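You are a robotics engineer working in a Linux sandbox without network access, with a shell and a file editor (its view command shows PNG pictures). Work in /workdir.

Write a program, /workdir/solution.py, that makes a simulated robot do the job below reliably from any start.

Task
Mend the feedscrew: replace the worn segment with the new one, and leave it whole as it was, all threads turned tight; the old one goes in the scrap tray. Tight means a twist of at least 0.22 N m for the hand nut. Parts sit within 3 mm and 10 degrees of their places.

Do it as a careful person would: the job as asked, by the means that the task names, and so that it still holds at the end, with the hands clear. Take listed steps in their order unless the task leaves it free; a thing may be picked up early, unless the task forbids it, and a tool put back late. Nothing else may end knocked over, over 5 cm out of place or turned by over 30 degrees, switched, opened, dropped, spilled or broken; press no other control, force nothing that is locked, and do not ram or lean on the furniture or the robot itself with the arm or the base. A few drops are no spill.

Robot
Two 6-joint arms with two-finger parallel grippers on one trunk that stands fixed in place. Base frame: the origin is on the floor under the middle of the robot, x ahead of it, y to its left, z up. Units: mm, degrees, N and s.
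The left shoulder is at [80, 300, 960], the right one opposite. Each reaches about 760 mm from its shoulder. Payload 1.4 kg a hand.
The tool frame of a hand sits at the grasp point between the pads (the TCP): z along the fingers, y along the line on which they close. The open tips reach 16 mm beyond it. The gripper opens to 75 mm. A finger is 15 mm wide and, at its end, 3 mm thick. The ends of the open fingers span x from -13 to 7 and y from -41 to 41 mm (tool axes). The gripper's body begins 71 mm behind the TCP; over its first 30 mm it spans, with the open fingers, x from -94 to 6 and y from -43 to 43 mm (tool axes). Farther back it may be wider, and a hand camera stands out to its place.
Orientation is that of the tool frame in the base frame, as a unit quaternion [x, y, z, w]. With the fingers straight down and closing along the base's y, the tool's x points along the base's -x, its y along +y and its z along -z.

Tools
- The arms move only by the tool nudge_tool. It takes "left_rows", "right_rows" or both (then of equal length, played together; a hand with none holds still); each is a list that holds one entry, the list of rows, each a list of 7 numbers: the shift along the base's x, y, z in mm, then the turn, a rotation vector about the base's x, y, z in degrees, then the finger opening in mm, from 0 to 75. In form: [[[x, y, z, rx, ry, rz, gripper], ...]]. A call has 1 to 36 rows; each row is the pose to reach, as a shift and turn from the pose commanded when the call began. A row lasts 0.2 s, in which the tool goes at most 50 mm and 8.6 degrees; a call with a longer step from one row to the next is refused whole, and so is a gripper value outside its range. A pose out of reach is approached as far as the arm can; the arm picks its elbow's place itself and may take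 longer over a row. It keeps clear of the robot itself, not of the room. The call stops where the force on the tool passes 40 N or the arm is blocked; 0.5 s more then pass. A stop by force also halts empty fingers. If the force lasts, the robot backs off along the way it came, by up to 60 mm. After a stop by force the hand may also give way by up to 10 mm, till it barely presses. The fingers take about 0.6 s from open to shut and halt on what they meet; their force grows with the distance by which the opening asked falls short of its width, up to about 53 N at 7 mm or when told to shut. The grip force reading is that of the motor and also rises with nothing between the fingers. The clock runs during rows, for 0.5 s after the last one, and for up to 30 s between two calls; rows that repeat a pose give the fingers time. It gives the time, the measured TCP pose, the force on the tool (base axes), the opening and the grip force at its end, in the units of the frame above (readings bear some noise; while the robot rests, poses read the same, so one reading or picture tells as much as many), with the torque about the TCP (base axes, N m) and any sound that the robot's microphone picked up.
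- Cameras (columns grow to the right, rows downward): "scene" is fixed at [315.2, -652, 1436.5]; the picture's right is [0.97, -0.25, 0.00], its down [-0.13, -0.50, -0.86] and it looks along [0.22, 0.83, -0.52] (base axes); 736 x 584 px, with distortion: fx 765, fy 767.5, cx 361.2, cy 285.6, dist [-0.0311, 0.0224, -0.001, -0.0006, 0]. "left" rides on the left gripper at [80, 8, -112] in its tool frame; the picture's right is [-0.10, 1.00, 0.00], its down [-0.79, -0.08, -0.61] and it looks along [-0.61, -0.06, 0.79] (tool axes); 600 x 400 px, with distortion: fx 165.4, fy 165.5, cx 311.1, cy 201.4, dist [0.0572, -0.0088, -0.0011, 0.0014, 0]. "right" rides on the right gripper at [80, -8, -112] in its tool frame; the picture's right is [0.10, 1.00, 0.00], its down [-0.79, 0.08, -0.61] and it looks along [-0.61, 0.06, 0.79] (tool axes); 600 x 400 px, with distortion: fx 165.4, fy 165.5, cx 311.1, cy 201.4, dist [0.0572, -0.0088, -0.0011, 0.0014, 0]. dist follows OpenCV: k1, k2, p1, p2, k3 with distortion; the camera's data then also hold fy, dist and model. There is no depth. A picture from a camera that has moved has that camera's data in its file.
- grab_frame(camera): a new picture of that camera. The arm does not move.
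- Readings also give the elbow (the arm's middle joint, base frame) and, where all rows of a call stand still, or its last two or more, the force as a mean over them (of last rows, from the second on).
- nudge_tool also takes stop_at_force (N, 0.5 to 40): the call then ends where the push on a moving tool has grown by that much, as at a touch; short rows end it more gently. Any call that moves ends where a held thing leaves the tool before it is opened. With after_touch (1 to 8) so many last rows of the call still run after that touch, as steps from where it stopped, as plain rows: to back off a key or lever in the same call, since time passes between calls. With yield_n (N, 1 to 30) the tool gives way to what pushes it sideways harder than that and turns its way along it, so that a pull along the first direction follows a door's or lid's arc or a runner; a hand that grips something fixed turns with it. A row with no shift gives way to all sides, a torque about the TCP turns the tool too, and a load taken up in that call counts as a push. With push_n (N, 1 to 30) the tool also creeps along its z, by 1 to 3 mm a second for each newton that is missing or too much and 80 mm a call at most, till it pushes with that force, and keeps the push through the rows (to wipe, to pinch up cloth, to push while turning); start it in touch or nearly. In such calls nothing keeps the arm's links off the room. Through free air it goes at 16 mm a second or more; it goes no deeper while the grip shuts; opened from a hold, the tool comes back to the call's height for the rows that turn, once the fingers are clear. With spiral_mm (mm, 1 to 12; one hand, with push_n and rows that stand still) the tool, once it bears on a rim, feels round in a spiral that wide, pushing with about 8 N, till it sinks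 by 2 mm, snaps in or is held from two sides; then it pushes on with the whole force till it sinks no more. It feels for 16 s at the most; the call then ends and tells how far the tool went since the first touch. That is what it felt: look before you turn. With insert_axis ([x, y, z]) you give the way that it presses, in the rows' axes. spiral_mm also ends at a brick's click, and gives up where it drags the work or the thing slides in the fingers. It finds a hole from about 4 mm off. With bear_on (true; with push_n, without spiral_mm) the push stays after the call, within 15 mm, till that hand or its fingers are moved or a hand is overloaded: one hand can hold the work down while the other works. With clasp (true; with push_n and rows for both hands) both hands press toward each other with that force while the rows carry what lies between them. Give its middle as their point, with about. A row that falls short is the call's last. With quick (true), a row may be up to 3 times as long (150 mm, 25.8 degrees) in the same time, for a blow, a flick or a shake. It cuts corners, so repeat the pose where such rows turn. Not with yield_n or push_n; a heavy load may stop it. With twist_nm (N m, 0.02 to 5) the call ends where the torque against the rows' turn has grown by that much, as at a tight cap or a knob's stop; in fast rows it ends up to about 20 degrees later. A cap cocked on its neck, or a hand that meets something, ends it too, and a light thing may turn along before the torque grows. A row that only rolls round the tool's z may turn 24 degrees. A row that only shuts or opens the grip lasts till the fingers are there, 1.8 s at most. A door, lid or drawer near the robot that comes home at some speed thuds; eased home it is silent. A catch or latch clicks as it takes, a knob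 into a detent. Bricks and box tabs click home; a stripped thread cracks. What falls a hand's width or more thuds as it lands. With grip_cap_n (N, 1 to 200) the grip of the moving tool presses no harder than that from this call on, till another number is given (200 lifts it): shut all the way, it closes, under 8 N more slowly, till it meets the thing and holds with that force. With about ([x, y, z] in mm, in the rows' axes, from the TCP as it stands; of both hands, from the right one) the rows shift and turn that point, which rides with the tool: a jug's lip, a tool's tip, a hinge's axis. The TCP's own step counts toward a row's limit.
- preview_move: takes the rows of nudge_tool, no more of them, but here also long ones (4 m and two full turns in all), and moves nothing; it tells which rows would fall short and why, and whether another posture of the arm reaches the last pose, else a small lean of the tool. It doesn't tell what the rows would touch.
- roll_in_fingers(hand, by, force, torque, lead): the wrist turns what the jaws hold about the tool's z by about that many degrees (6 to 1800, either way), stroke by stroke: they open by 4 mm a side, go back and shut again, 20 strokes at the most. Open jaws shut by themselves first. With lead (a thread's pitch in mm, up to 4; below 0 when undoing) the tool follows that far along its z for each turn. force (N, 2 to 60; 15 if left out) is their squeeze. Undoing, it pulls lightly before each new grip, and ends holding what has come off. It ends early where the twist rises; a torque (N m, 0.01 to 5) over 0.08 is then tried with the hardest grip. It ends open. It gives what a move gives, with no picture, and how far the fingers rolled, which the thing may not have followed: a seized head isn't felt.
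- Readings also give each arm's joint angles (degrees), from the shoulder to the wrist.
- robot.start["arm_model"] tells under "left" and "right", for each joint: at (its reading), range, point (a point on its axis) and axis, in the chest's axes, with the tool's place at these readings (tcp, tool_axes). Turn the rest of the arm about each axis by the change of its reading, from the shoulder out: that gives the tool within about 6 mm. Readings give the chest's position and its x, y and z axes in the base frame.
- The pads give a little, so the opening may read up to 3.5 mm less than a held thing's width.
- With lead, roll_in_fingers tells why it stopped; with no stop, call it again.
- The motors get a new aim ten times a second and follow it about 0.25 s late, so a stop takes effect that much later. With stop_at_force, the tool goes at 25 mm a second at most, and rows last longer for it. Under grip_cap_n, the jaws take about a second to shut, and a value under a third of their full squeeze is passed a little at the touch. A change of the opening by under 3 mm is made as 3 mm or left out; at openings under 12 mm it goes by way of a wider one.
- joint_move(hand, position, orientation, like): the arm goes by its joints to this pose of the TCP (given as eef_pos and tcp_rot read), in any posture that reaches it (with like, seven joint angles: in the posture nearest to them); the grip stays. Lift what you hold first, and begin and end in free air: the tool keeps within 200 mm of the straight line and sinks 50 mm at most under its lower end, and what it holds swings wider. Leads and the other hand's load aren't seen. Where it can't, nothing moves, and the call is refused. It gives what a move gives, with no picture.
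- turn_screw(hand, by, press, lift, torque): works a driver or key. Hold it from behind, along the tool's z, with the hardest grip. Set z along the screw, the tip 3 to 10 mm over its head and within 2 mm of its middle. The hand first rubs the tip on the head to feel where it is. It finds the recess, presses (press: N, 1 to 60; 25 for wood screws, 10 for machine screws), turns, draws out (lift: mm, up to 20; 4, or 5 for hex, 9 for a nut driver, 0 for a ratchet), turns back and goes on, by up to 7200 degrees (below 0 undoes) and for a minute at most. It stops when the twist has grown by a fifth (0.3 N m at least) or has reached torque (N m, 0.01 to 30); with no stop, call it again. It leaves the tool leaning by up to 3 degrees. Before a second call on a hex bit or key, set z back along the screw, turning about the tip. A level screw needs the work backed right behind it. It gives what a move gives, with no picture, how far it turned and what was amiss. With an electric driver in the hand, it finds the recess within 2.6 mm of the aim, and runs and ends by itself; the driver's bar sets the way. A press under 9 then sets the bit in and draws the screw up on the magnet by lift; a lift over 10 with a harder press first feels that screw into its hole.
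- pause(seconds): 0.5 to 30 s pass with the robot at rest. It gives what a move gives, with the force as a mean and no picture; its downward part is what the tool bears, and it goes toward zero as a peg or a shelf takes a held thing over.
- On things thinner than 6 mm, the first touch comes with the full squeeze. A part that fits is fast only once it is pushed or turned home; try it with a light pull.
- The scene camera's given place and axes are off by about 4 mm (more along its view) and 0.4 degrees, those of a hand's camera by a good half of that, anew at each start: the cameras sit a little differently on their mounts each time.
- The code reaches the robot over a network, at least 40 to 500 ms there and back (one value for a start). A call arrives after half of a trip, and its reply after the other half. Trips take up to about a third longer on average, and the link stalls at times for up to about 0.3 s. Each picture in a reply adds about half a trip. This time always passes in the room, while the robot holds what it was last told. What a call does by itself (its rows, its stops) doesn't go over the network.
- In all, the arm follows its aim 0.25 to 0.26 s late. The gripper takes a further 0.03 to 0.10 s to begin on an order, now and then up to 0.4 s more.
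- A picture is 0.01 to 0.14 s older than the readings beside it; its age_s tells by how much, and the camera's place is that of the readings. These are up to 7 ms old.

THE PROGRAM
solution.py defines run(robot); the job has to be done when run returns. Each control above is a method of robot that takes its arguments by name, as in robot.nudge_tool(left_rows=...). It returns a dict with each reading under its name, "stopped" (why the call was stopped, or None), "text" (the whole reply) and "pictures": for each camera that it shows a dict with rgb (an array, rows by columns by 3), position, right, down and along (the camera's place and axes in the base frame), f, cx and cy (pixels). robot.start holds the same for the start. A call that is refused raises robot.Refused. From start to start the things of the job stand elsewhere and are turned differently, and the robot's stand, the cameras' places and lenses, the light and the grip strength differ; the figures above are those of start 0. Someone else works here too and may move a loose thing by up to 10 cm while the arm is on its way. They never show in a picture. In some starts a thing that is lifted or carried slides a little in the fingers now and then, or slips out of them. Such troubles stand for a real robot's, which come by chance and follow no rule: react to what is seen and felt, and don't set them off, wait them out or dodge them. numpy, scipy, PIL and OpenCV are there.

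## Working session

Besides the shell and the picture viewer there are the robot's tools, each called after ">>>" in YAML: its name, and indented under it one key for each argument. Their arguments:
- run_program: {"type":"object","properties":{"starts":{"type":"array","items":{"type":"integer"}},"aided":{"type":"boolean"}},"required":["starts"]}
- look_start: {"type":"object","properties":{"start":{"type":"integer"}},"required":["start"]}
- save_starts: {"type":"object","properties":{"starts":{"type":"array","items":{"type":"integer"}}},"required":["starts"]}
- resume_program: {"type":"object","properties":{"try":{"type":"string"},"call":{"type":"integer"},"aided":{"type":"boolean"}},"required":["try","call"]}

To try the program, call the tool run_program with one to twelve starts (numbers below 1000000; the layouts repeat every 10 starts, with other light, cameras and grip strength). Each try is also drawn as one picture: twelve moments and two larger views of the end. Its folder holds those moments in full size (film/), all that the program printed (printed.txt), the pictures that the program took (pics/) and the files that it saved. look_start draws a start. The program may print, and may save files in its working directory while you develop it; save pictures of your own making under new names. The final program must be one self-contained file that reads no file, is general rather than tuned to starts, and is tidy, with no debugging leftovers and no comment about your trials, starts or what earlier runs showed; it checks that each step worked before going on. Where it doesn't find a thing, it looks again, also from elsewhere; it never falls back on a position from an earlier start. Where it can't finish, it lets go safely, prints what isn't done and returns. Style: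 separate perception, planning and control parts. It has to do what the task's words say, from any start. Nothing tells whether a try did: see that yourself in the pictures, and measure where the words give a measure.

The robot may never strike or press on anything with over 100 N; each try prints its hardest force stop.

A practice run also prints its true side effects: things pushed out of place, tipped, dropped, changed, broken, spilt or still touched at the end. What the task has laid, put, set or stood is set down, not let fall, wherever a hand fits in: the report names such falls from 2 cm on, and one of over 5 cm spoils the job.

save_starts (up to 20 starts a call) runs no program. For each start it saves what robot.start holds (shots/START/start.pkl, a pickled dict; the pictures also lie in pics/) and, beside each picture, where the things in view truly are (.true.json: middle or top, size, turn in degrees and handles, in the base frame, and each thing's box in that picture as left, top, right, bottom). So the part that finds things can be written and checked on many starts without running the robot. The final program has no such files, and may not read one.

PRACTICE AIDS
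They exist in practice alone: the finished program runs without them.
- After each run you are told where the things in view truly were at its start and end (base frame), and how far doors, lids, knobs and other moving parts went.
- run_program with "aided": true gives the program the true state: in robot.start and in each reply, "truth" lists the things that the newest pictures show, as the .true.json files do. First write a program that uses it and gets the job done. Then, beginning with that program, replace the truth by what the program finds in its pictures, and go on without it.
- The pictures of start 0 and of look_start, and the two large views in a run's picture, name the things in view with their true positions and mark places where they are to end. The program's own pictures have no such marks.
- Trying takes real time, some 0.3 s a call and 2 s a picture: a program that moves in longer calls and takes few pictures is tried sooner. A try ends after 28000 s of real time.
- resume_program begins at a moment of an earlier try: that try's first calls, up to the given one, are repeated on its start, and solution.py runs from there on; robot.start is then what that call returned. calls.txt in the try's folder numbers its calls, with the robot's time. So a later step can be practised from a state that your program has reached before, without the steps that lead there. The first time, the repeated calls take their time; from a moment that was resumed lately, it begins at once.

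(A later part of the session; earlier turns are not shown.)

>>> run_program:
  starts: [50,51,52,53,54,55,56,57,58,59]
  aided: true

```text
start 50: the program ran to its end; ended at 1066 s after 442 calls; force stops 0; side effects: none; picture: runs/039_start50/film.png
truly, at the start (base frame, mm): mandrel middle [530.0, 226.0, 826.0], turned -134.0 degrees; segment middle [530.0, 226.0, 782.0], turned -134.0 degrees; segment middle [516.0, 381.0, 754.0], turned -58.0 degrees; segment middle [530.0, 226.0, 839.0], turned -134.0 degrees; segment middle [530.0, 226.0, 867.0], turned -134.0 degrees; end collar middle [530.0, 226.0, 889.0], turned -134.0 degrees; hand nut middle [530.0, 226.0, 909.0], turned -134.0 degrees; worn segment middle [530.0, 226.0, 810.0], turned -134.0 degrees; scrap tray top [606.0, -64.0, 744.0], turned -53.0 degrees; lab beaker middle [550.0, -460.0, 917.0], turned -90.0 degrees; green plug middle [707.0, 435.0, 747.0], turned -180.0 degrees; yellow plug middle [749.0, 427.0, 747.0], turned 0.0 degrees; scrap tray middle [606.0, -64.0, 754.0], turned -53.0 degrees; top left counter drawer middle [622.0, -520.0, 744.0], slid to 0.0 (shut 0.0, open 445.0); lab bottle middle [720.0, -350.0, 938.0], turned -90.0 degrees; cap middle [720.0, -350.0, 999.0], turned -90.0 degrees
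truly, at the end (base frame, mm): mandrel middle [530.0, 226.0, 826.0], turned -134.0 degrees; segment middle [530.0, 225.0, 782.0], turned -134.0 degrees; segment middle [530.0, 226.0, 810.0], turned -134.0 degrees; segment middle [530.0, 226.0, 839.0], turned -135.0 degrees; segment middle [530.0, 225.0, 867.0], turned -134.0 degrees; end collar middle [530.0, 225.0, 889.0], turned -135.0 degrees; hand nut middle [530.0, 226.0, 909.0], turned -180.0 degrees; worn segment middle [604.0, -71.0, 758.0], turned -158.0 degrees; scrap tray top [604.0, -67.0, 744.0], turned -53.0 degrees; lab beaker middle [550.0, -460.0, 917.0], turned -90.0 degrees; cap middle [720.0, -350.0, 999.0], turned -90.0 degrees; lab bottle middle [720.0, -350.0, 938.0], turned -90.0 degrees
truly, parts that move: top left counter drawer slides from 0 (shut) to 445 (open) mm: 0 at the start, 0 to 0 on the way, 0 at the end
433@1054  pull up True (2.8, 0.46) 157.3
442@1066 DONE

start 51: the program ran to its end; ended at 999 s after 423 calls; force stops 0; side effects: none; picture: runs/039_start51/film.png
truly, at the start (base frame, mm): mandrel middle [517.0, 212.0, 826.0], turned -93.0 degrees; segment middle [517.0, 212.0, 782.0], turned -93.0 degrees; segment middle [536.0, 382.0, 754.0], turned -64.0 degrees; segment middle [517.0, 212.0, 839.0], turned -93.0 degrees; segment middle [517.0, 212.0, 867.0], turned -93.0 degrees; end collar middle [517.0, 212.0, 889.0], turned -93.0 degrees; hand nut middle [517.0, 212.0, 909.0], turned -93.0 degrees; worn segment middle [517.0, 212.0, 810.0], turned -93.0 degrees; scrap tray top [621.0, 6.0, 744.0], turned -83.0 degrees; lab beaker middle [550.0, -460.0, 917.0], turned -90.0 degrees; green plug middle [707.0, 435.0, 747.0], turned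 -180.0 degrees; scrap tray middle [621.0, 6.0, 754.0], turned -83.0 degrees; top left counter drawer middle [622.0, -520.0, 744.0], slid to 0.0 (shut 0.0, open 445.0); yellow plug middle [749.0, 427.0, 747.0], turned 0.0 degrees; lab bottle middle [720.0, -350.0, 938.0], turned -90.0 degrees; cap middle [720.0, -350.0, 999.0], turned -90.0 degrees
truly, at the end (base frame, mm): mandrel middle [517.0, 212.0, 826.0], turned -93.0 degrees; segment middle [518.0, 213.0, 782.0], turned -93.0 degrees; segment middle [518.0, 213.0, 810.0], turned -93.0 degrees; segment middle [517.0, 213.0, 839.0], turned -92.0 degrees; segment middle [517.0, 213.0, 867.0], turned -93.0 degrees; end collar middle [517.0, 212.0, 889.0], turned -93.0 degrees; hand nut middle [517.0, 212.0, 909.0], turned 112.0 degrees; worn segment middle [622.0, 4.0, 758.0], turned -130.0 degrees; scrap tray top [621.0, 6.0, 744.0], turned -83.0 degrees; lab beaker middle [550.0, -460.0, 917.0], turned -90.0 degrees; cap middle [720.0, -350.0, 999.0], turned -90.0 degrees; lab bottle middle [720.0, -350.0, 938.0], turned -90.0 degrees
truly, parts that move: top left counter drawer slides from 0 (shut) to 445 (open) mm: 0 at the start, 0 to 0 on the way, 0 at the end
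414@988  pull up True (3.3, 0.64) 157.3
423@999 DONE

start 52: the program ran to its end; ended at 1109 s after 447 calls; force stops 0; side effects: none; picture: runs/039_start52/film.png
truly, at the start (base frame, mm): mandrel middle [426.0, 221.0, 826.0], turned -58.0 degrees; segment middle [426.0, 221.0, 782.0], turned -58.0 degrees; segment middle [331.0, 330.0, 754.0], turned 175.0 degrees; segment middle [426.0, 221.0, 839.0], turned -58.0 degrees; segment middle [426.0, 221.0, 867.0], turned -58.0 degrees; end collar middle [426.0, 221.0, 889.0], turned -58.0 degrees; hand nut middle [426.0, 221.0, 909.0], turned -58.0 degrees; worn segment middle [426.0, 221.0, 810.0], turned -58.0 degrees; scrap tray top [508.0, -3.0, 744.0], turned -62.0 degrees; lab beaker middle [450.0, -460.0, 917.0], turned -90.0 degrees; cap middle [620.0, -350.0, 999.0], turned -90.0 degrees; top left counter drawer middle [522.0, -520.0, 744.0], slid to 0.0 (shut 0.0, open 445.0); lab bottle middle [620.0, -350.0, 938.0], turned -90.0 degrees; green plug middle [607.0, 435.0, 747.0], turned -180.0 degrees
truly, at the end (base frame, mm): mandrel middle [426.0, 221.0, 826.0], turned -58.0 degrees; segment middle [426.0, 221.0, 782.0], turned -58.0 degrees; segment middle [426.0, 221.0, 810.0], turned 118.0 degrees; segment middle [426.0, 221.0, 839.0], turned -58.0 degrees; segment middle [426.0, 221.0, 867.0], turned -58.0 degrees; end collar middle [426.0, 220.0, 889.0], turned -57.0 degrees; hand nut middle [426.0, 221.0, 909.0], turned 160.0 degrees; worn segment middle [510.0, -5.0, 758.0], turned -60.0 degrees; scrap tray top [508.0, -3.0, 744.0], turned -62.0 degrees; lab beaker middle [450.0, -460.0, 917.0], turned -90.0 degrees; cap middle [620.0, -350.0, 999.0],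 turned -90.0 degrees; top left counter drawer middle [522.0, -520.0, 744.0], slid to 0.0 (shut 0.0, open 445.0); lab bottle middle [620.0, -350.0, 938.0], turned -90.0 degrees; green plug middle [607.0, 435.0, 747.0], turned -180.0 degrees
truly, parts that move: top left counter drawer slides from 0 (shut) to 445 (open) mm: 0 at the start, 0 to 0 on the way, 0 at the end
438@1094  pull up True (2.9, 0.47) 157.3
447@1109 DONE

start 53: the program ran to its end; ended at 998 s after 423 calls; force stops 0; side effects: none; picture: runs/039_start53/film.png
truly, at the start (base frame, mm): mandrel middle [482.0, 56.0, 826.0], turned -77.0 degrees; segment middle [482.0, 56.0, 782.0], turned -77.0 degrees; segment middle [330.0, 147.0, 754.0], turned -33.0 degrees; segment middle [482.0, 56.0, 839.0], turned -77.0 degrees; segment middle [482.0, 56.0, 867.0], turned -77.0 degrees; end collar middle [482.0, 56.0, 889.0], turned -77.0 degrees; hand nut middle [482.0, 56.0, 909.0], turned -77.0 degrees; worn segment middle [482.0, 56.0, 810.0], turned -77.0 degrees; scrap tray top [538.0, -131.0, 744.0], turned -61.0 degrees; scrap tray middle [538.0, -131.0, 754.0], turned -61.0 degrees; green plug middle [607.0, 385.0, 747.0], turned -180.0 degrees; yellow plug middle [649.0, 377.0, 747.0], turned 0.0 degrees; lab beaker middle [450.0, -510.0, 917.0], turned -90.0 degrees; lab bottle middle [620.0, -400.0, 938.0], turned -90.0 degrees; cap middle [620.0, -400.0, 999.0], turned -90.0 degrees; top left counter drawer middle [522.0, -570.0, 744.0], slid to 0.0 (shut 0.0, open 445.0)
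truly, at the end (base frame, mm): mandrel middle [482.0, 56.0, 826.0], turned -77.0 degrees; segment middle [482.0, 56.0, 782.0], turned -77.0 degrees; segment middle [482.0, 56.0, 810.0], turned -84.0 degrees; segment middle [482.0, 56.0, 839.0], turned -80.0 degrees; segment middle [482.0, 56.0, 867.0], turned -80.0 degrees; end collar middle [482.0, 56.0, 889.0], turned -75.0 degrees; hand nut middle [482.0, 56.0, 909.0], turned 119.0 degrees; worn segment middle [539.0, -135.0, 758.0], turned -62.0 degrees; scrap tray top [538.0, -132.0, 744.0], turned -60.0 degrees; lab beaker middle [450.0, -510.0, 917.0], turned -90.0 degrees; cap middle [620.0, -400.0, 999.0], turned -90.0 degrees; lab bottle middle [620.0, -400.0, 938.0], turned -90.0 degrees; scrap tray middle [538.0, -132.0, 754.0], turned -60.0 degrees; green plug middle [607.0, 385.0, 747.0], turned -180.0 degrees; yellow plug middle [649.0, 377.0, 747.0], turned 0.0 degrees; top left counter drawer middle [522.0, -570.0, 744.0], slid to 0.0 (shut 0.0, open 445.0)
truly, parts that move: top left counter drawer slides from 0 (shut) to 445 (open) mm: 0 at the start, 0 to 0 on the way, 0 at the end
124@314   ! None ["left hand out of reach, approached as far as the arm can: row 1 (row 1: the arm can't take that pose from this posture; short by 0"]
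414@982  pull up True (2.8, 0.5) 157.3
423@998 DONE

start 54: the program ran to its end; ended at 2035 s after 788 calls; force stops 3, the hardest at 49 N; side effects: none; picture: runs/039_start54/film.png
truly, at the start (base frame, mm): mandrel middle [517.0, 151.0, 826.0], turned -110.0 degrees; segment middle [517.0, 151.0, 782.0], turned -110.0 degrees; segment middle [347.0, 271.0, 754.0], turned -40.0 degrees; segment middle [517.0, 151.0, 839.0], turned -110.0 degrees; segment middle [517.0, 151.0, 867.0], turned -110.0 degrees; end collar middle [517.0, 151.0, 889.0], turned -110.0 degrees; hand nut middle [517.0, 151.0, 909.0], turned -110.0 degrees; worn segment middle [517.0, 151.0, 810.0], turned -110.0 degrees; scrap tray top [567.0, -25.0, 744.0], turned -86.0 degrees; green plug middle [607.0, 385.0, 747.0], turned -180.0 degrees; lab bottle middle [620.0, -400.0, 938.0], turned -90.0 degrees; lab beaker middle [450.0, -510.0, 917.0], turned -90.0 degrees; yellow plug middle [649.0, 377.0, 747.0], turned 0.0 degrees; scrap tray middle [567.0, -25.0, 754.0], turned -86.0 degrees; cap middle [620.0, -400.0, 999.0], turned -90.0 degrees; top left counter drawer middle [522.0, -570.0, 744.0], slid to 0.0 (shut 0.0, open 445.0)
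truly, at the end (base frame, mm): mandrel middle [502.0, 148.0, 826.0], turned -120.0 degrees; segment middle [502.0, 149.0, 782.0], turned -120.0 degrees; segment middle [502.0, 148.0, 810.0], turned -121.0 degrees; segment middle [502.0, 148.0, 839.0], turned -121.0 degrees; segment middle [502.0, 148.0, 867.0], turned -121.0 degrees; end collar middle [502.0, 148.0, 889.0], turned -120.0 degrees; hand nut middle [502.0, 148.0, 909.0], turned -69.0 degrees; worn segment middle [572.0, -31.0, 758.0], turned -138.0 degrees; scrap tray top [567.0, -25.0, 744.0], turned -86.0 degrees; lab beaker middle [450.0, -510.0, 917.0], turned -90.0 degrees; cap middle [620.0, -400.0, 999.0], turned -90.0 degrees; lab bottle middle [620.0, -400.0, 938.0], turned -90.0 degrees; green plug middle [607.0, 385.0, 747.0], turned -180.0 degrees; yellow plug middle [649.0, 377.0, 747.0], turned 0.0 degrees; top left counter drawer middle [522.0, -570.0, 744.0], slid to 0.0 (shut 0.0, open 445.0)
truly, parts that move: top left counter drawer slides from 0 (shut) to 445 (open) mm: 0 at the start, 0 to 0 on the way, 0 at the end
269@700 Trouble: the worn segment sticks on the shaft.
444@1177 Trouble: the hand does not get to its place.
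472@1233 Trouble: the hand does not get to its place.
490@1267   ! stopped in row 4 (left hand): the force on the tool passed its limit at 40 N (th []
491@1268   ! stopped in row 3 (left hand): the force on the tool passed its limit at 49 N (th []
492@1270   ! stopped in row 3 (left hand): the force on the tool passed its limit at 48 N (th []
492@1270 Trouble: the hand does not get to its place.
734@1890  pull up False (-0.7, 0.08) 159.4
778@2016  pull up True (3.0, 0.72) 157.3
788@2035 DONE

start 55: the program ran to its end; ended at 1091 s after 466 calls; force stops 0; side effects: none; picture: runs/039_start55/film.png
truly, at the start (base frame, mm): mandrel middle [493.0, 38.0, 826.0], turned -124.0 degrees; segment middle [493.0, 38.0, 782.0], turned -124.0 degrees; segment middle [376.0, 230.0, 754.0], turned -62.0 degrees; segment middle [493.0, 38.0, 839.0], turned -124.0 degrees; segment middle [493.0, 38.0, 867.0], turned -124.0 degrees; end collar middle [493.0, 38.0, 889.0], turned -124.0 degrees; hand nut middle [493.0, 38.0, 909.0], turned -124.0 degrees; worn segment middle [493.0, 38.0, 810.0], turned -124.0 degrees; scrap tray top [556.0, -192.0, 744.0], turned -59.0 degrees; green plug middle [657.0, 335.0, 747.0], turned -180.0 degrees; scrap tray middle [556.0, -192.0, 754.0], turned -59.0 degrees; lab beaker middle [500.0, -560.0, 917.0], turned -90.0 degrees; yellow plug middle [699.0, 327.0, 747.0], turned 0.0 degrees; lab bottle middle [670.0, -450.0, 938.0], turned -90.0 degrees; cap middle [670.0, -450.0, 999.0], turned -90.0 degrees; top left counter drawer middle [572.0, -620.0, 744.0], slid to 0.0 (shut 0.0, open 445.0)
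truly, at the end (base frame, mm): mandrel middle [493.0, 39.0, 826.0], turned -124.0 degrees; segment middle [493.0, 38.0, 782.0], turned -125.0 degrees; segment middle [493.0, 38.0, 810.0], turned -125.0 degrees; segment middle [493.0, 38.0, 839.0], turned -124.0 degrees; segment middle [493.0, 39.0, 867.0], turned -124.0 degrees; end collar middle [493.0, 38.0, 889.0], turned -125.0 degrees; hand nut middle [493.0, 39.0, 909.0], turned 73.0 degrees; worn segment middle [555.0, -194.0, 758.0], turned -179.0 degrees; scrap tray top [556.0, -192.0, 744.0], turned -59.0 degrees; lab beaker middle [500.0, -560.0, 917.0], turned -90.0 degrees; cap middle [670.0, -450.0, 999.0], turned -90.0 degrees; scrap tray middle [556.0, -192.0, 754.0], turned -59.0 degrees; lab bottle middle [670.0, -450.0, 938.0], turned -90.0 degrees
truly, parts that move: top left counter drawer slides from 0 (shut) to 445 (open) mm: 0 at the start, 0 to 0 on the way, 0 at the end
423@1024  pull up True (3.6, 0.62) 157.3
447@1059 calib right [4.2 0.8 0.7 2.2 1.4 2.3 1.1 2.  2.3] err [-2.7  1.3  0. ] yaw -0 tilt 0 [ 0.  -0.3 -0.2  0.1 -0.3 -3.5]
466@1091 DONE

start 56: the program ran to its end; ended at 1173 s after 435 calls; force stops 0; side effects: none; picture: runs/039_start56/film.png
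truly, at the start (base frame, mm): mandrel middle [498.0, 225.0, 826.0], turned -102.0 degrees; segment middle [498.0, 225.0, 782.0], turned -102.0 degrees; segment middle [523.0, 367.0, 754.0], turned -76.0 degrees; segment middle [498.0, 225.0, 839.0], turned -102.0 degrees; segment middle [498.0, 225.0, 867.0], turned -102.0 degrees; end collar middle [498.0, 225.0, 889.0], turned -102.0 degrees; hand nut middle [498.0, 225.0, 909.0], turned -102.0 degrees; worn segment middle [498.0, 225.0, 810.0], turned -102.0 degrees; scrap tray top [508.0, 44.0, 744.0], turned -89.0 degrees; lab beaker middle [450.0, -460.0, 917.0], turned -90.0 degrees; cap middle [620.0, -350.0, 999.0], turned -90.0 degrees; lab bottle middle [620.0, -350.0, 938.0], turned -90.0 degrees; top left counter drawer middle [522.0, -520.0, 744.0], slid to 0.0 (shut 0.0, open 445.0); scrap tray middle [508.0, 44.0, 754.0], turned -89.0 degrees; green plug middle [607.0, 435.0, 747.0], turned -180.0 degrees
truly, at the end (base frame, mm): mandrel middle [498.0, 225.0, 826.0], turned -102.0 degrees; segment middle [498.0, 225.0, 782.0], turned -101.0 degrees; segment middle [498.0, 225.0, 810.0], turned -102.0 degrees; segment middle [498.0, 225.0, 839.0], turned -104.0 degrees; segment middle [497.0, 225.0, 867.0], turned -103.0 degrees; end collar middle [497.0, 225.0, 889.0], turned -103.0 degrees; hand nut middle [498.0, 225.0, 909.0], turned 98.0 degrees; worn segment middle [512.0, 38.0, 758.0], turned -136.0 degrees; scrap tray top [508.0, 44.0, 744.0], turned -89.0 degrees; lab beaker middle [450.0, -460.0, 917.0], turned -90.0 degrees; cap middle [620.0, -350.0, 999.0], turned -90.0 degrees; lab bottle middle [620.0, -350.0, 938.0], turned -90.0 degrees; top left counter drawer middle [522.0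, -520.0, 744.0], slid to 0.0 (shut 0.0, open 445.0); scrap tray middle [508.0, 44.0, 754.0], turned -89.0 degrees; green plug middle [607.0, 435.0, 747.0], turned -180.0 degrees
truly, parts that move: top left counter drawer slides from 0 (shut) to 445 (open) mm: 0 at the start, 0 to 0 on the way, 0 at the end
426@1155  pull up True (2.7, 0.58) 157.3
435@1173 DONE

start 57: the program ran to its end; ended at 1051 s after 431 calls; force stops 0; side effects: none; picture: runs/039_start57/film.png
truly, at the start (base frame, mm): mandrel middle [514.0, 114.0, 826.0], turned -38.0 degrees; segment middle [514.0, 114.0, 782.0], turned -38.0 degrees; segment middle [340.0, 171.0, 754.0], turned -28.0 degrees; segment middle [514.0, 114.0, 839.0], turned -38.0 degrees; segment middle [514.0, 114.0, 867.0], turned -38.0 degrees; end collar middle [514.0, 114.0, 889.0], turned -38.0 degrees; hand nut middle [514.0, 114.0, 909.0], turned -38.0 degrees; worn segment middle [514.0, 114.0, 810.0], turned -38.0 degrees; scrap tray top [527.0, -98.0, 744.0], turned -125.0 degrees; lab beaker middle [450.0, -460.0, 917.0], turned -90.0 degrees; cap middle [620.0, -350.0, 999.0], turned -90.0 degrees; top left counter drawer middle [522.0, -520.0, 744.0], slid to 0.0 (shut 0.0, open 445.0); lab bottle middle [620.0, -350.0, 938.0], turned -90.0 degrees; green plug middle [607.0, 435.0, 747.0], turned -180.0 degrees
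truly, at the end (base frame, mm): mandrel middle [514.0, 114.0, 826.0], turned -38.0 degrees; segment middle [514.0, 114.0, 782.0], turned -38.0 degrees; segment middle [514.0, 114.0, 810.0], turned -41.0 degrees; segment middle [514.0, 114.0, 839.0], turned -39.0 degrees; segment middle [514.0, 114.0, 867.0], turned -39.0 degrees; end collar middle [515.0, 114.0, 889.0], turned -35.0 degrees; hand nut middle [514.0, 114.0, 909.0], turned 165.0 degrees; worn segment middle [528.0, -100.0, 758.0], turned -50.0 degrees; scrap tray top [527.0, -98.0, 744.0], turned -125.0 degrees; lab beaker middle [450.0, -460.0, 917.0], turned -90.0 degrees; cap middle [620.0, -350.0, 999.0], turned -90.0 degrees; top left counter drawer middle [522.0, -520.0, 744.0], slid to 0.0 (shut 0.0, open 445.0); lab bottle middle [620.0, -350.0, 938.0], turned -90.0 degrees; green plug middle [607.0, 435.0, 747.0], turned -180.0 degrees
truly, parts that move: top left counter drawer slides from 0 (shut) to 445 (open) mm: 0 at the start, 0 to 0 on the way, 0 at the end
422@1034  pull up True (2.7, 0.45) 157.3
431@1051 DONE

start 58: the program ran to its end; ended at 1254 s after 511 calls; force stops 0; side effects: none; picture: runs/039_start58/film.png
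truly, at the start (base frame, mm): mandrel middle [495.0, 71.0, 826.0], turned -120.0 degrees; segment middle [495.0, 71.0, 782.0], turned -120.0 degrees; segment middle [435.0, 284.0, 754.0], turned -43.0 degrees; segment middle [495.0, 71.0, 839.0], turned -120.0 degrees; segment middle [495.0, 71.0, 867.0], turned -120.0 degrees; end collar middle [495.0, 71.0, 889.0], turned -120.0 degrees; hand nut middle [495.0, 71.0, 909.0], turned -120.0 degrees; worn segment middle [495.0, 71.0, 810.0], turned -120.0 degrees; scrap tray top [590.0, -153.0, 744.0], turned -67.0 degrees; green plug middle [657.0, 335.0, 747.0], turned -180.0 degrees; lab beaker middle [500.0, -560.0, 917.0], turned -90.0 degrees; yellow plug middle [699.0, 327.0, 747.0], turned 0.0 degrees; scrap tray middle [590.0, -153.0, 754.0], turned -67.0 degrees; lab bottle middle [670.0, -450.0, 938.0], turned -90.0 degrees; cap middle [670.0, -450.0, 999.0], turned -90.0 degrees; top left counter drawer middle [572.0, -620.0, 744.0], slid to 0.0 (shut 0.0, open 445.0)
truly, at the end (base frame, mm): mandrel middle [495.0, 72.0, 826.0], turned -120.0 degrees; segment middle [495.0, 72.0, 782.0], turned -120.0 degrees; segment middle [495.0, 71.0, 810.0], turned -121.0 degrees; segment middle [495.0, 72.0, 839.0], turned -120.0 degrees; segment middle [495.0, 72.0, 867.0], turned -120.0 degrees; end collar middle [495.0, 71.0, 889.0], turned -163.0 degrees; hand nut middle [495.0, 72.0, 909.0], turned 68.0 degrees; worn segment middle [589.0, -156.0, 758.0], turned -180.0 degrees; scrap tray top [590.0, -153.0, 744.0], turned -67.0 degrees; lab beaker middle [500.0, -560.0, 917.0], turned -90.0 degrees; cap middle [670.0, -450.0, 999.0], turned -90.0 degrees; lab bottle middle [670.0, -450.0, 938.0],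 turned -90.0 degrees; scrap tray middle [590.0, -153.0, 754.0], turned -67.0 degrees; green plug middle [657.0, 335.0, 747.0], turned -180.0 degrees
truly, parts that move: top left counter drawer slides from 0 (shut) to 445 (open) mm: 0 at the start, 0 to 0 on the way, 0 at the end
134@354   ! stopped in row 6 (left hand): the held thing left the tool; the commanded pose i []
134@354 Trouble: the end collar slipped out of the fingers.
146@373   ! stopped in row 5 (left hand): the held thing left the tool; the commanded pose i []
146@373 Trouble: the end collar slipped out of the fingers.
469@1181  pull up True (2.9, 0.55) 157.3
493@1220 calib right [3.9 0.8 1.8 1.  1.4 2.2 1.9 2.3 1.1] err [-0.1  0.1  0. ] yaw -0 tilt 0 [ 0.  -0.5 -0.3  0.1  1.6 -0.1]
511@1253 DONE

start 59: the program ran to its end; ended at 1091 s after 434 calls; force stops 0; side effects: none; picture: runs/039_start59/film.png
truly, at the start (base frame, mm): mandrel middle [486.0, 59.0, 826.0], turned -53.0 degrees; segment middle [486.0, 59.0, 782.0], turned -53.0 degrees; segment middle [384.0, 207.0, 754.0], turned -74.0 degrees; segment middle [486.0, 59.0, 839.0], turned -53.0 degrees; segment middle [486.0, 59.0, 867.0], turned -53.0 degrees; end collar middle [486.0, 59.0, 889.0], turned -53.0 degrees; hand nut middle [486.0, 59.0, 909.0], turned -53.0 degrees; worn segment middle [486.0, 59.0, 810.0], turned -53.0 degrees; scrap tray top [464.0, -129.0, 744.0], turned -127.0 degrees; scrap tray middle [464.0, -129.0, 754.0], turned -127.0 degrees; green plug middle [607.0, 335.0, 747.0], turned -180.0 degrees; yellow plug middle [649.0, 327.0, 747.0], turned 0.0 degrees; lab bottle middle [620.0, -450.0, 938.0], turned -90.0 degrees; leak tester middle [419.0, 708.0, 768.0], turned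 -90.0 degrees; top left counter drawer middle [522.0, -620.0, 744.0], slid to 0.0 (shut 0.0, open 445.0); leaflet middle [767.0, 48.0, 873.0], turned -90.0 degrees
truly, at the end (base frame, mm): mandrel middle [486.0, 59.0, 826.0], turned -53.0 degrees; segment middle [486.0, 59.0, 782.0], turned -53.0 degrees; segment middle [485.0, 59.0, 810.0], turned -58.0 degrees; segment middle [485.0, 60.0, 839.0], turned -58.0 degrees; segment middle [485.0, 59.0, 867.0], turned -54.0 degrees; end collar middle [485.0, 59.0, 889.0], turned -51.0 degrees; hand nut middle [486.0, 59.0, 909.0], turned 142.0 degrees; worn segment middle [468.0, -130.0, 758.0], turned -45.0 degrees; scrap tray top [464.0, -129.0, 744.0], turned -127.0 degrees; lab beaker middle [450.0, -560.0, 917.0], turned -90.0 degrees; cap middle [620.0, -450.0, 999.0], turned -90.0 degrees; lab bottle middle [620.0, -450.0, 938.0], turned -90.0 degrees; scrap tray middle [464.0, -129.0, 754.0], turned -127.0 degrees; green plug middle [607.0, 335.0, 747.0], turned -180.0 degrees; yellow plug middle [649.0, 327.0, 747.0], turned 0.0 degrees
truly, parts that move: top left counter drawer slides from 0 (shut) to 445 (open) mm: 0 at the start, 0 to 0 on the way, 0 at the end
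425@1073  pull up True (2.8, 0.48) 157.3
434@1090 DONE
```

```bash
cd /workdir; ls; ls runs | tail -30; wc -l src/*.py
```

```text
an1.py
an2.py
ba.py
ba2.py
ba3.py
build.py
cam.py
crop.py
devlib.py
dv.py
e1.py
e2.py
e3.py
e4.py
e5.py
e6.py
e7.py
ed.py
ed10.py
ed2.py
ed3.py
ed4.py
ed5.py
ed6.py
ed7.py
ed8.py
ed9.py
fing.pkl
fing.py
fing2.pkl
fing2.py
fits.pkl
fitv.py
geo.py
kin.py
models.pkl
pics
reach.py
runs
shots
solution.py
solution_probe.txt
solution_v4.txt
src
src_v1
src_v2
src_v3
start0
sub.py
t1.py
t10.py
t11.py
t12.py
t13.py
t14.py
t15.py
t16.py
t17.py
t18.py
t19.py
t2.py
t20.py
t21.py
t22.py
t23.py
t24.py
t25.py
t26.py
t27.py
t28.py
t29.py
t3.py
t30.py
t31.py
t4.py
t5.py
t6.py
t7.py
t8.py
t8b.py
t9.py
tl.py
undefined.py
v
x1.py
030_start48
030_start49
031_start41
032_start100
032_start101
032_start102
032_start103
032_start104
032_start105
032_start106
032_start107
032_start108
032_start109
033_start103
033_start109
034_start103
035_start109
036_start103
037_start103
038_start103
039_start50
039_start51
039_start52
039_start53
039_start54
039_start55
039_start56
039_start57
039_start58
039_start59
   221 src/a_base.py
   160 src/b_view.py
   274 src/c_parts.py
   221 src/d_mandrel.py
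   343 src/e_plan.py
   336 src/f_arm.py
   534 src/g_job.py
    97 src/z_dev.py
  2186 total
```

```bash
cd /workdir; cat src/f_arm.py
```

```text
# ======================================================================================
# Control
# ======================================================================================

FULL_GRIP = 200


def paced(rows):
    """Shares of a way that takes this many rows at full speed, easing in and out."""
    count = int(np.ceil(rows + min(2.0, 4 * rows))) or 1
    speeds = np.minimum(1, np.minimum(np.arange(1, count + 1) / 2, np.arange(count, 0, -1) / 3))
    return np.cumsum(speeds) / speeds.sum()


class Arm:
    """Moves one soft arm by true tool poses, leading each joint by its friction."""

    STIFFNESS = np.array([80.0, 80, 80, 10, 10, 10])        # N m per radian
    ROW_MM, ROW_DEGREES, MOST_ROWS = 48.0, 8.4, 36

    def __init__(self, robot, hand):
        self.robot, self.hand = robot, hand
        self.kinematics = Kinematics(robot.start, hand)
        self.model = HandModel(self.kinematics)
        self.slack = np.array([0.26, 0.76, 0.58, 0.58, 0.42, 0.36])     # how far friction lets a joint trail
        self.bias, self.sense = np.zeros(6), np.zeros(6)
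        self.take(robot.start)
        self.commanded = self.kinematics.pose(self.joints)
        self.opening = min(self.width, OPEN)

    def take(self, reply):
        self.reply = reply
        self.joints = self.kinematics.read(reply)
        self.width, self.twist = reply[self.hand + "_width"], reply[self.hand + "_moment"][2]

    @property
    def tool(self):
        return self.model.tool(self.joints)

    @property
    def camera(self):
        return self.model.camera(self.joints)

    def view(self):
        reply = self.robot.grab_frame(camera=self.hand)
        return View(reply["pictures"][self.hand], self.joints, self.width)

    def send(self, aims, **options):
        """Play commanded poses as rows; False if the robot cut them short."""
        fine = [self.commanded]
        for aim in aims:
            last = fine[-1]
            count = max(np.linalg.norm(aim[:3, 3] - last[:3, 3]) / self.ROW_MM,
                        np.linalg.norm(turn_vector(aim @ inverse(last))) / self.ROW_DEGREES)
            fine += [between(last, aim, share) for share in np.linspace(0, 1, int(count) + 2)[1:]]
        for first in range(1, len(fine), self.MOST_ROWS):
            part = fine[first:first + self.MOST_ROWS]
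            rows = [[*map(float, aim[:3, 3] - self.commanded[:3, 3]),
                     *map(float, turn_vector(aim @ inverse(self.commanded))), float(self.opening)]
                    for aim in part]
            self.take(self.robot.nudge_tool(**{self.hand + "_rows": [rows]}, **options))
            self.commanded = part[-1]
            if self.reply["stopped"]:
                self.commanded = self.kinematics.pose(self.joints)      # as the robot has it after a stop
                return False
            if "out of reach" in self.reply["text"]:
                self.guess_command()
                return False
        return True

    def guess_command(self):
        """Take the commanded pose to be the one that would have led to the present readings."""
        self.commanded = self.kinematics.pose(self.joints + self.bias + self.sense * self.slack)

    def deflection(self, joints, force):
        """How far the joints must be commanded ahead for the tool to press with a force."""
        tool, points, axes = self.kinematics.chain(joints)
        return np.degrees(np.cross(axes, tool[:3, 3] - points) @ force / 1000 / self.STIFFNESS)

    def follow(self, path, free=True, push=0.0, **options):
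        """Follow joint readings. In free air, learn from where it ends; else press down by push."""
        before = farthest = self.joints
        aims = []
        for joints in path:
            step = joints - farthest
            self.sense = np.where(np.abs(step) > 0.06, np.sign(step), self.sense)
            farthest = np.where(step * self.sense > 0, joints, farthest)
            lead = self.bias + self.sense * self.slack + self.deflection(joints, -push * UP)
            aims.append(self.kinematics.pose(joints + lead))
        done = self.send(aims + aims[-1:], **options)
        if done and free:
            short = farthest - self.joints
            if np.abs(short).max() > 2.0:
                self.guess_command()
            else:
                short *= np.abs(farthest - before) > 1.0
                self.bias += 0.15 * short
                self.slack = np.clip(self.slack + 0.1 * self.sense * short, 0.15, 1.2)
        return done

    def shake_to(self, goal):
        """Bring the joints to a nearby tool pose by a fading shake that loosens their friction."""
        middle = self.model.joints(goal, self.joints)
        swing = self.slack * [1, 1, -1, 1, 1, 1]
        sizes = (1.6, -1.45, 1.3, -1.15, 1.0, -0.85, 0.7, -0.5, 0.0)
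        self.sense = np.zeros(6)
        if self.send([self.kinematics.pose(middle + self.bias + size * swing) for size in sizes]):
            self.bias += np.clip(0.4 * (middle - self.joints), -0.3, 0.3)

    def trace(self, tools, **options):
        """Follow true tool poses."""
        path = [self.joints]
        for tool in tools:
            joints = self.model.joints(tool, path[-1])
            if joints is None or self.kinematics.room(joints) < min(1.0, self.kinematics.room(self.joints)):
                raise Trouble("a pose is out of reach")
            path.append(joints)
        return self.follow(path[1:], **options)

    def line(self, goal, speed=30.0, **options):
        """Go straight to a tool pose, at so many mm a row."""
        start = self.tool
        rows = max(np.linalg.norm(goal[:3, 3] - start[:3, 3]) / speed,
                   np.linalg.norm(turn_vector(goal @ inverse(start))) / 6.5)
        return self.trace([between(start, goal, share) for share in paced(rows)], **options)

    def off_by(self, goal):
        return np.linalg.norm(self.tool[:3, 3] - goal[:3, 3])

    def settle(self, goal, within=1.6, speed=30.0):
        """Go straight to a tool pose through free air and correct until it is there."""
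        if self.off_by(goal) > 5:
            self.line(goal, speed)
        for _ in range(5):
            if within < self.off_by(goal) < 11:
                self.shake_to(goal)
        if self.off_by(goal) > 6:
            raise Trouble("the hand does not get to its place")

    def travel(self, waypoints):
        """Go through joint waypoints in free air."""
        path, last = [], self.joints
        for joints in waypoints:
            poses = [self.kinematics.pose(j) for j in np.linspace(last, joints, 5)]
            rows = sum(max(np.linalg.norm(b[:3, 3] - a[:3, 3]) / 42,
                           np.linalg.norm(turn_vector(b @ inverse(a))) / 7.2) for a, b in zip(poses, poses[1:]))
            if rows > 0.01:
                path += [last + share * (joints - last) for share in paced(rows)]
            last = joints
        return self.follow(path) if path else True

    def fingers(self, opening, force=None):
        """Open or shut the fingers where the hand stands."""
        self.opening = opening
        self.send([self.commanded] * 2, **({} if force is None else {"grip_cap_n": force}))


class Hand(Arm):
    """An arm with its plan and the part that it holds."""

    TWISTS = (0, 0, 6, -6, 0, 12, -12, 0)       # tried one after the other where a part stalls
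    HOPS = [np.zeros(3)] + [3.0 * heading(a) for a in (0, 180, 60, 240, 120, 300)]

    def __init__(self, robot, hand):
        super().__init__(robot, hand)
        self.plan = Planner(self.model)
        self.calibrated = False
        self.held = None
        self.grip = None        # the held part's pose in the tool's frame as it was gripped

    @property
    def load(self):
        return None if self.held is None else (self.held.kind, self.grip)

    @property
    def roll(self):
        """Rotation vector by which the held part has rolled between the pads, in its own frame."""
        azimuth = azimuth_of(inverse(self.grip))
        return self.held.kind.roll(self.width, azimuth) * heading(azimuth)

    @property
    def rolled_grip(self):
        """The held part's pose in the tool's frame as it lies now."""
        middle = 0.5 * self.held.kind.height * UP
        return self.grip @ frame(middle, turn(self.roll)) @ frame(-middle)

    @property
    def holds_askew(self):
        return self.width < self.held.kind.width - self.held.kind.width_play

    @property
    def held_height(self):
        return (self.tool @ self.grip)[2, 3] - TABLE

    @property
    def bears_on_stud(self):
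        return self.held_height > STUD_TOP - 4.5

    def at_shaft(self):
        """Whether the fingers are round the shaft."""
        return (self.plan.mandrel is not None and apart(self.tool, self.plan.mandrel) < 45
                and self.tool[2, 3] < TABLE + STUD_TOP + 40)

    def go(self, tool):
        """Take the hand through free air to a pose."""
        goal = self.plan.reach(tool)
        if goal is None:
            raise Trouble("a pose is out of reach")
        for _ in range(3):
            whole = self.travel(self.plan.route(self.joints, goal, self.width, self.load))
            self.check_grip()
            if self.off_by(tool) < 10:
                return
            if not whole:
                break
        raise Trouble("the hand does not get to its place")

    def retire(self):
        """Take the hand up and to its own side."""
        self.go(self.model.tool(RAISED_JOINTS))

    def reach_round(self, tool):
        """From the stand-off, bring the open fingers round the stack."""
        self.line(frame(-40 * heading(azimuth_of(tool))) @ tool)
        self.settle(tool, speed=15)

    def back_off(self):
        self.line(frame(15 * UP - 70 * heading(azimuth_of(self.tool))) @ self.tool, speed=25)
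        self.check_grip()

    def rise(self, height):
        self.line(raised(self.tool, height))
        self.check_grip()

    def check_grip(self):
        if self.held is not None and self.width < 0.6 * self.held.kind.width:
            thing, self.held = self.held, None
            thing.where, thing.pose = "lost", upright(*self.tool[:2, 3], TABLE, yaw_of(self.tool @ self.grip))
            raise Trouble(f"the {thing.name} slipped out of the fingers")

    def shut_on(self, thing):
        """Shut the fingers on a part; False, with the fingers open, if they do not hold it."""
        kind = thing.kind
        self.fingers(0.0, FULL_GRIP)
        if not -9 < self.width - kind.width < 3:
            self.fingers(OPEN)
            return False
        self.grip = inverse(self.tool) @ thing.pose
        self.grip[1, 3] -= carry(self.grip, 0.5 * kind.height * UP)[1]
        self.held, thing.where = thing, "hand"
        return True

    def let_go(self, where):
        thing, pose = self.held, self.tool @ self.grip
        self.fingers(min(OPEN, thing.kind.width + (12 if where == "tray" else 22)))
        thing.pose, thing.level = upright(*pose[:2, 3], TABLE, yaw_of(pose)), pose[2, 3] - TABLE
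        thing.where, self.held = where, None

    def set_down(self, tool, where):
        """Lower the held part from above until it stands, let go and rise."""
        self.line(raised(tool, 6))
        self.check_grip()
        self.line(raised(tool, -1.5), speed=5, free=False)
        self.check_grip()
        self.let_go(where)
        self.rise(HOVER)

    def slide(self, goal):
        """Work the held part along the shaft to a height; whether it gets there.

        It wriggles with a light push and twists above the shaft's flat. Where it glides, it goes straight on.
        """
        farthest, kind = self.held_height, self.held.kind
        sense = np.sign(goal - farthest)
        yaw = yaw_of(self.plan.mandrel if kind.keyed and sense < 0 else self.tool @ self.grip)

        def tool_at(height, aside=0.0, swing=(0, 0, 0)):
            pose = self.plan.on_shaft(height, yaw)
            middle = carry(pose, 0.5 * kind.height * UP)
            return frame(middle + aside, turn(swing)) @ frame(-middle) @ pose @ inverse(self.rolled_grip)

        gain, stalls = 0.0, 0
        while stalls < len(self.TWISTS):
            height = self.held_height
            way_left, on_flat = sense * (goal - height), height < SHOULDER - 8
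            sunk_finger = kind.radius * np.radians(np.linalg.norm(self.roll))
            if way_left < (kind.seating + sunk_finger if stalls else 0.0):
                return True
            if on_flat and gain >= 4.0 and way_left > 18:
                self.line(tool_at(height + sense * min(20, way_left - 9)), speed=10, free=False)
            else:
                radius, push = min(1.5 + 0.7 * stalls, 3.5), min(2.0 + 0.3 * stalls, 4.0)
                twist = UP * (self.TWISTS[stalls] if kind.keyed and not on_flat else 0)
                lean = 2.5 if on_flat and gain < 4.0 else 0.0
                circle = [tool_at(height + sense, radius * heading(a), lean * heading(90 - a) + twist)
                          for a in range(0, 361, 45)]
                self.trace(circle + [tool_at(height + sense, swing=twist)], free=False, push=-sense * push)
            self.check_grip()
            gain = sense * (self.held_height - farthest)
            farthest, stalls = (self.held_height, 0) if gain >= 2.0 else (farthest, stalls + 1)
            if sense < 0 and not on_flat and (self.width < kind.width - 4 or self.bears_on_stud and stalls > 2):
                break
        return False

    def thread_on(self, tool_at):
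        """Lower the held part over the stud to its seat, given the tool pose for each height.

        Where it comes to bear on the stud's top, it is lifted and tried a little to one side.
        """
        grip = self.grip
        for hop in self.HOPS:
            self.grip = grip @ frame(hop)
            self.line(tool_at(ENTRY + 1))
            self.check_grip()
            self.settle(tool_at(STUD_TOP + 3), within=1.3, speed=10)
            if self.slide(self.held.seat):
                return
            if self.holds_askew or not self.bears_on_stud:
                break
        self.grip = grip
        raise Trouble(f"the {self.held.name} does not go down the shaft")

    def lift_off(self):
        """Draw the held part up and off the shaft, wriggling it where it catches."""
        start, first = self.tool @ self.grip, self.held_height
        height, top = first, self.plan.mandrel[2, 3] - TABLE + ENTRY + 3
        while height < top:
            height = min(height + (8 if height == first else 22), top)
            pose = upright(*start[:2, 3], TABLE + height, yaw_of(start))
            self.line(pose @ inverse(self.rolled_grip), speed=12, free=False)
            self.check_grip()
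            if height - self.held_height > 6 and not self.slide(height):
                raise Trouble(f"the {self.held.name} sticks on the shaft")
        self.back_off()
```

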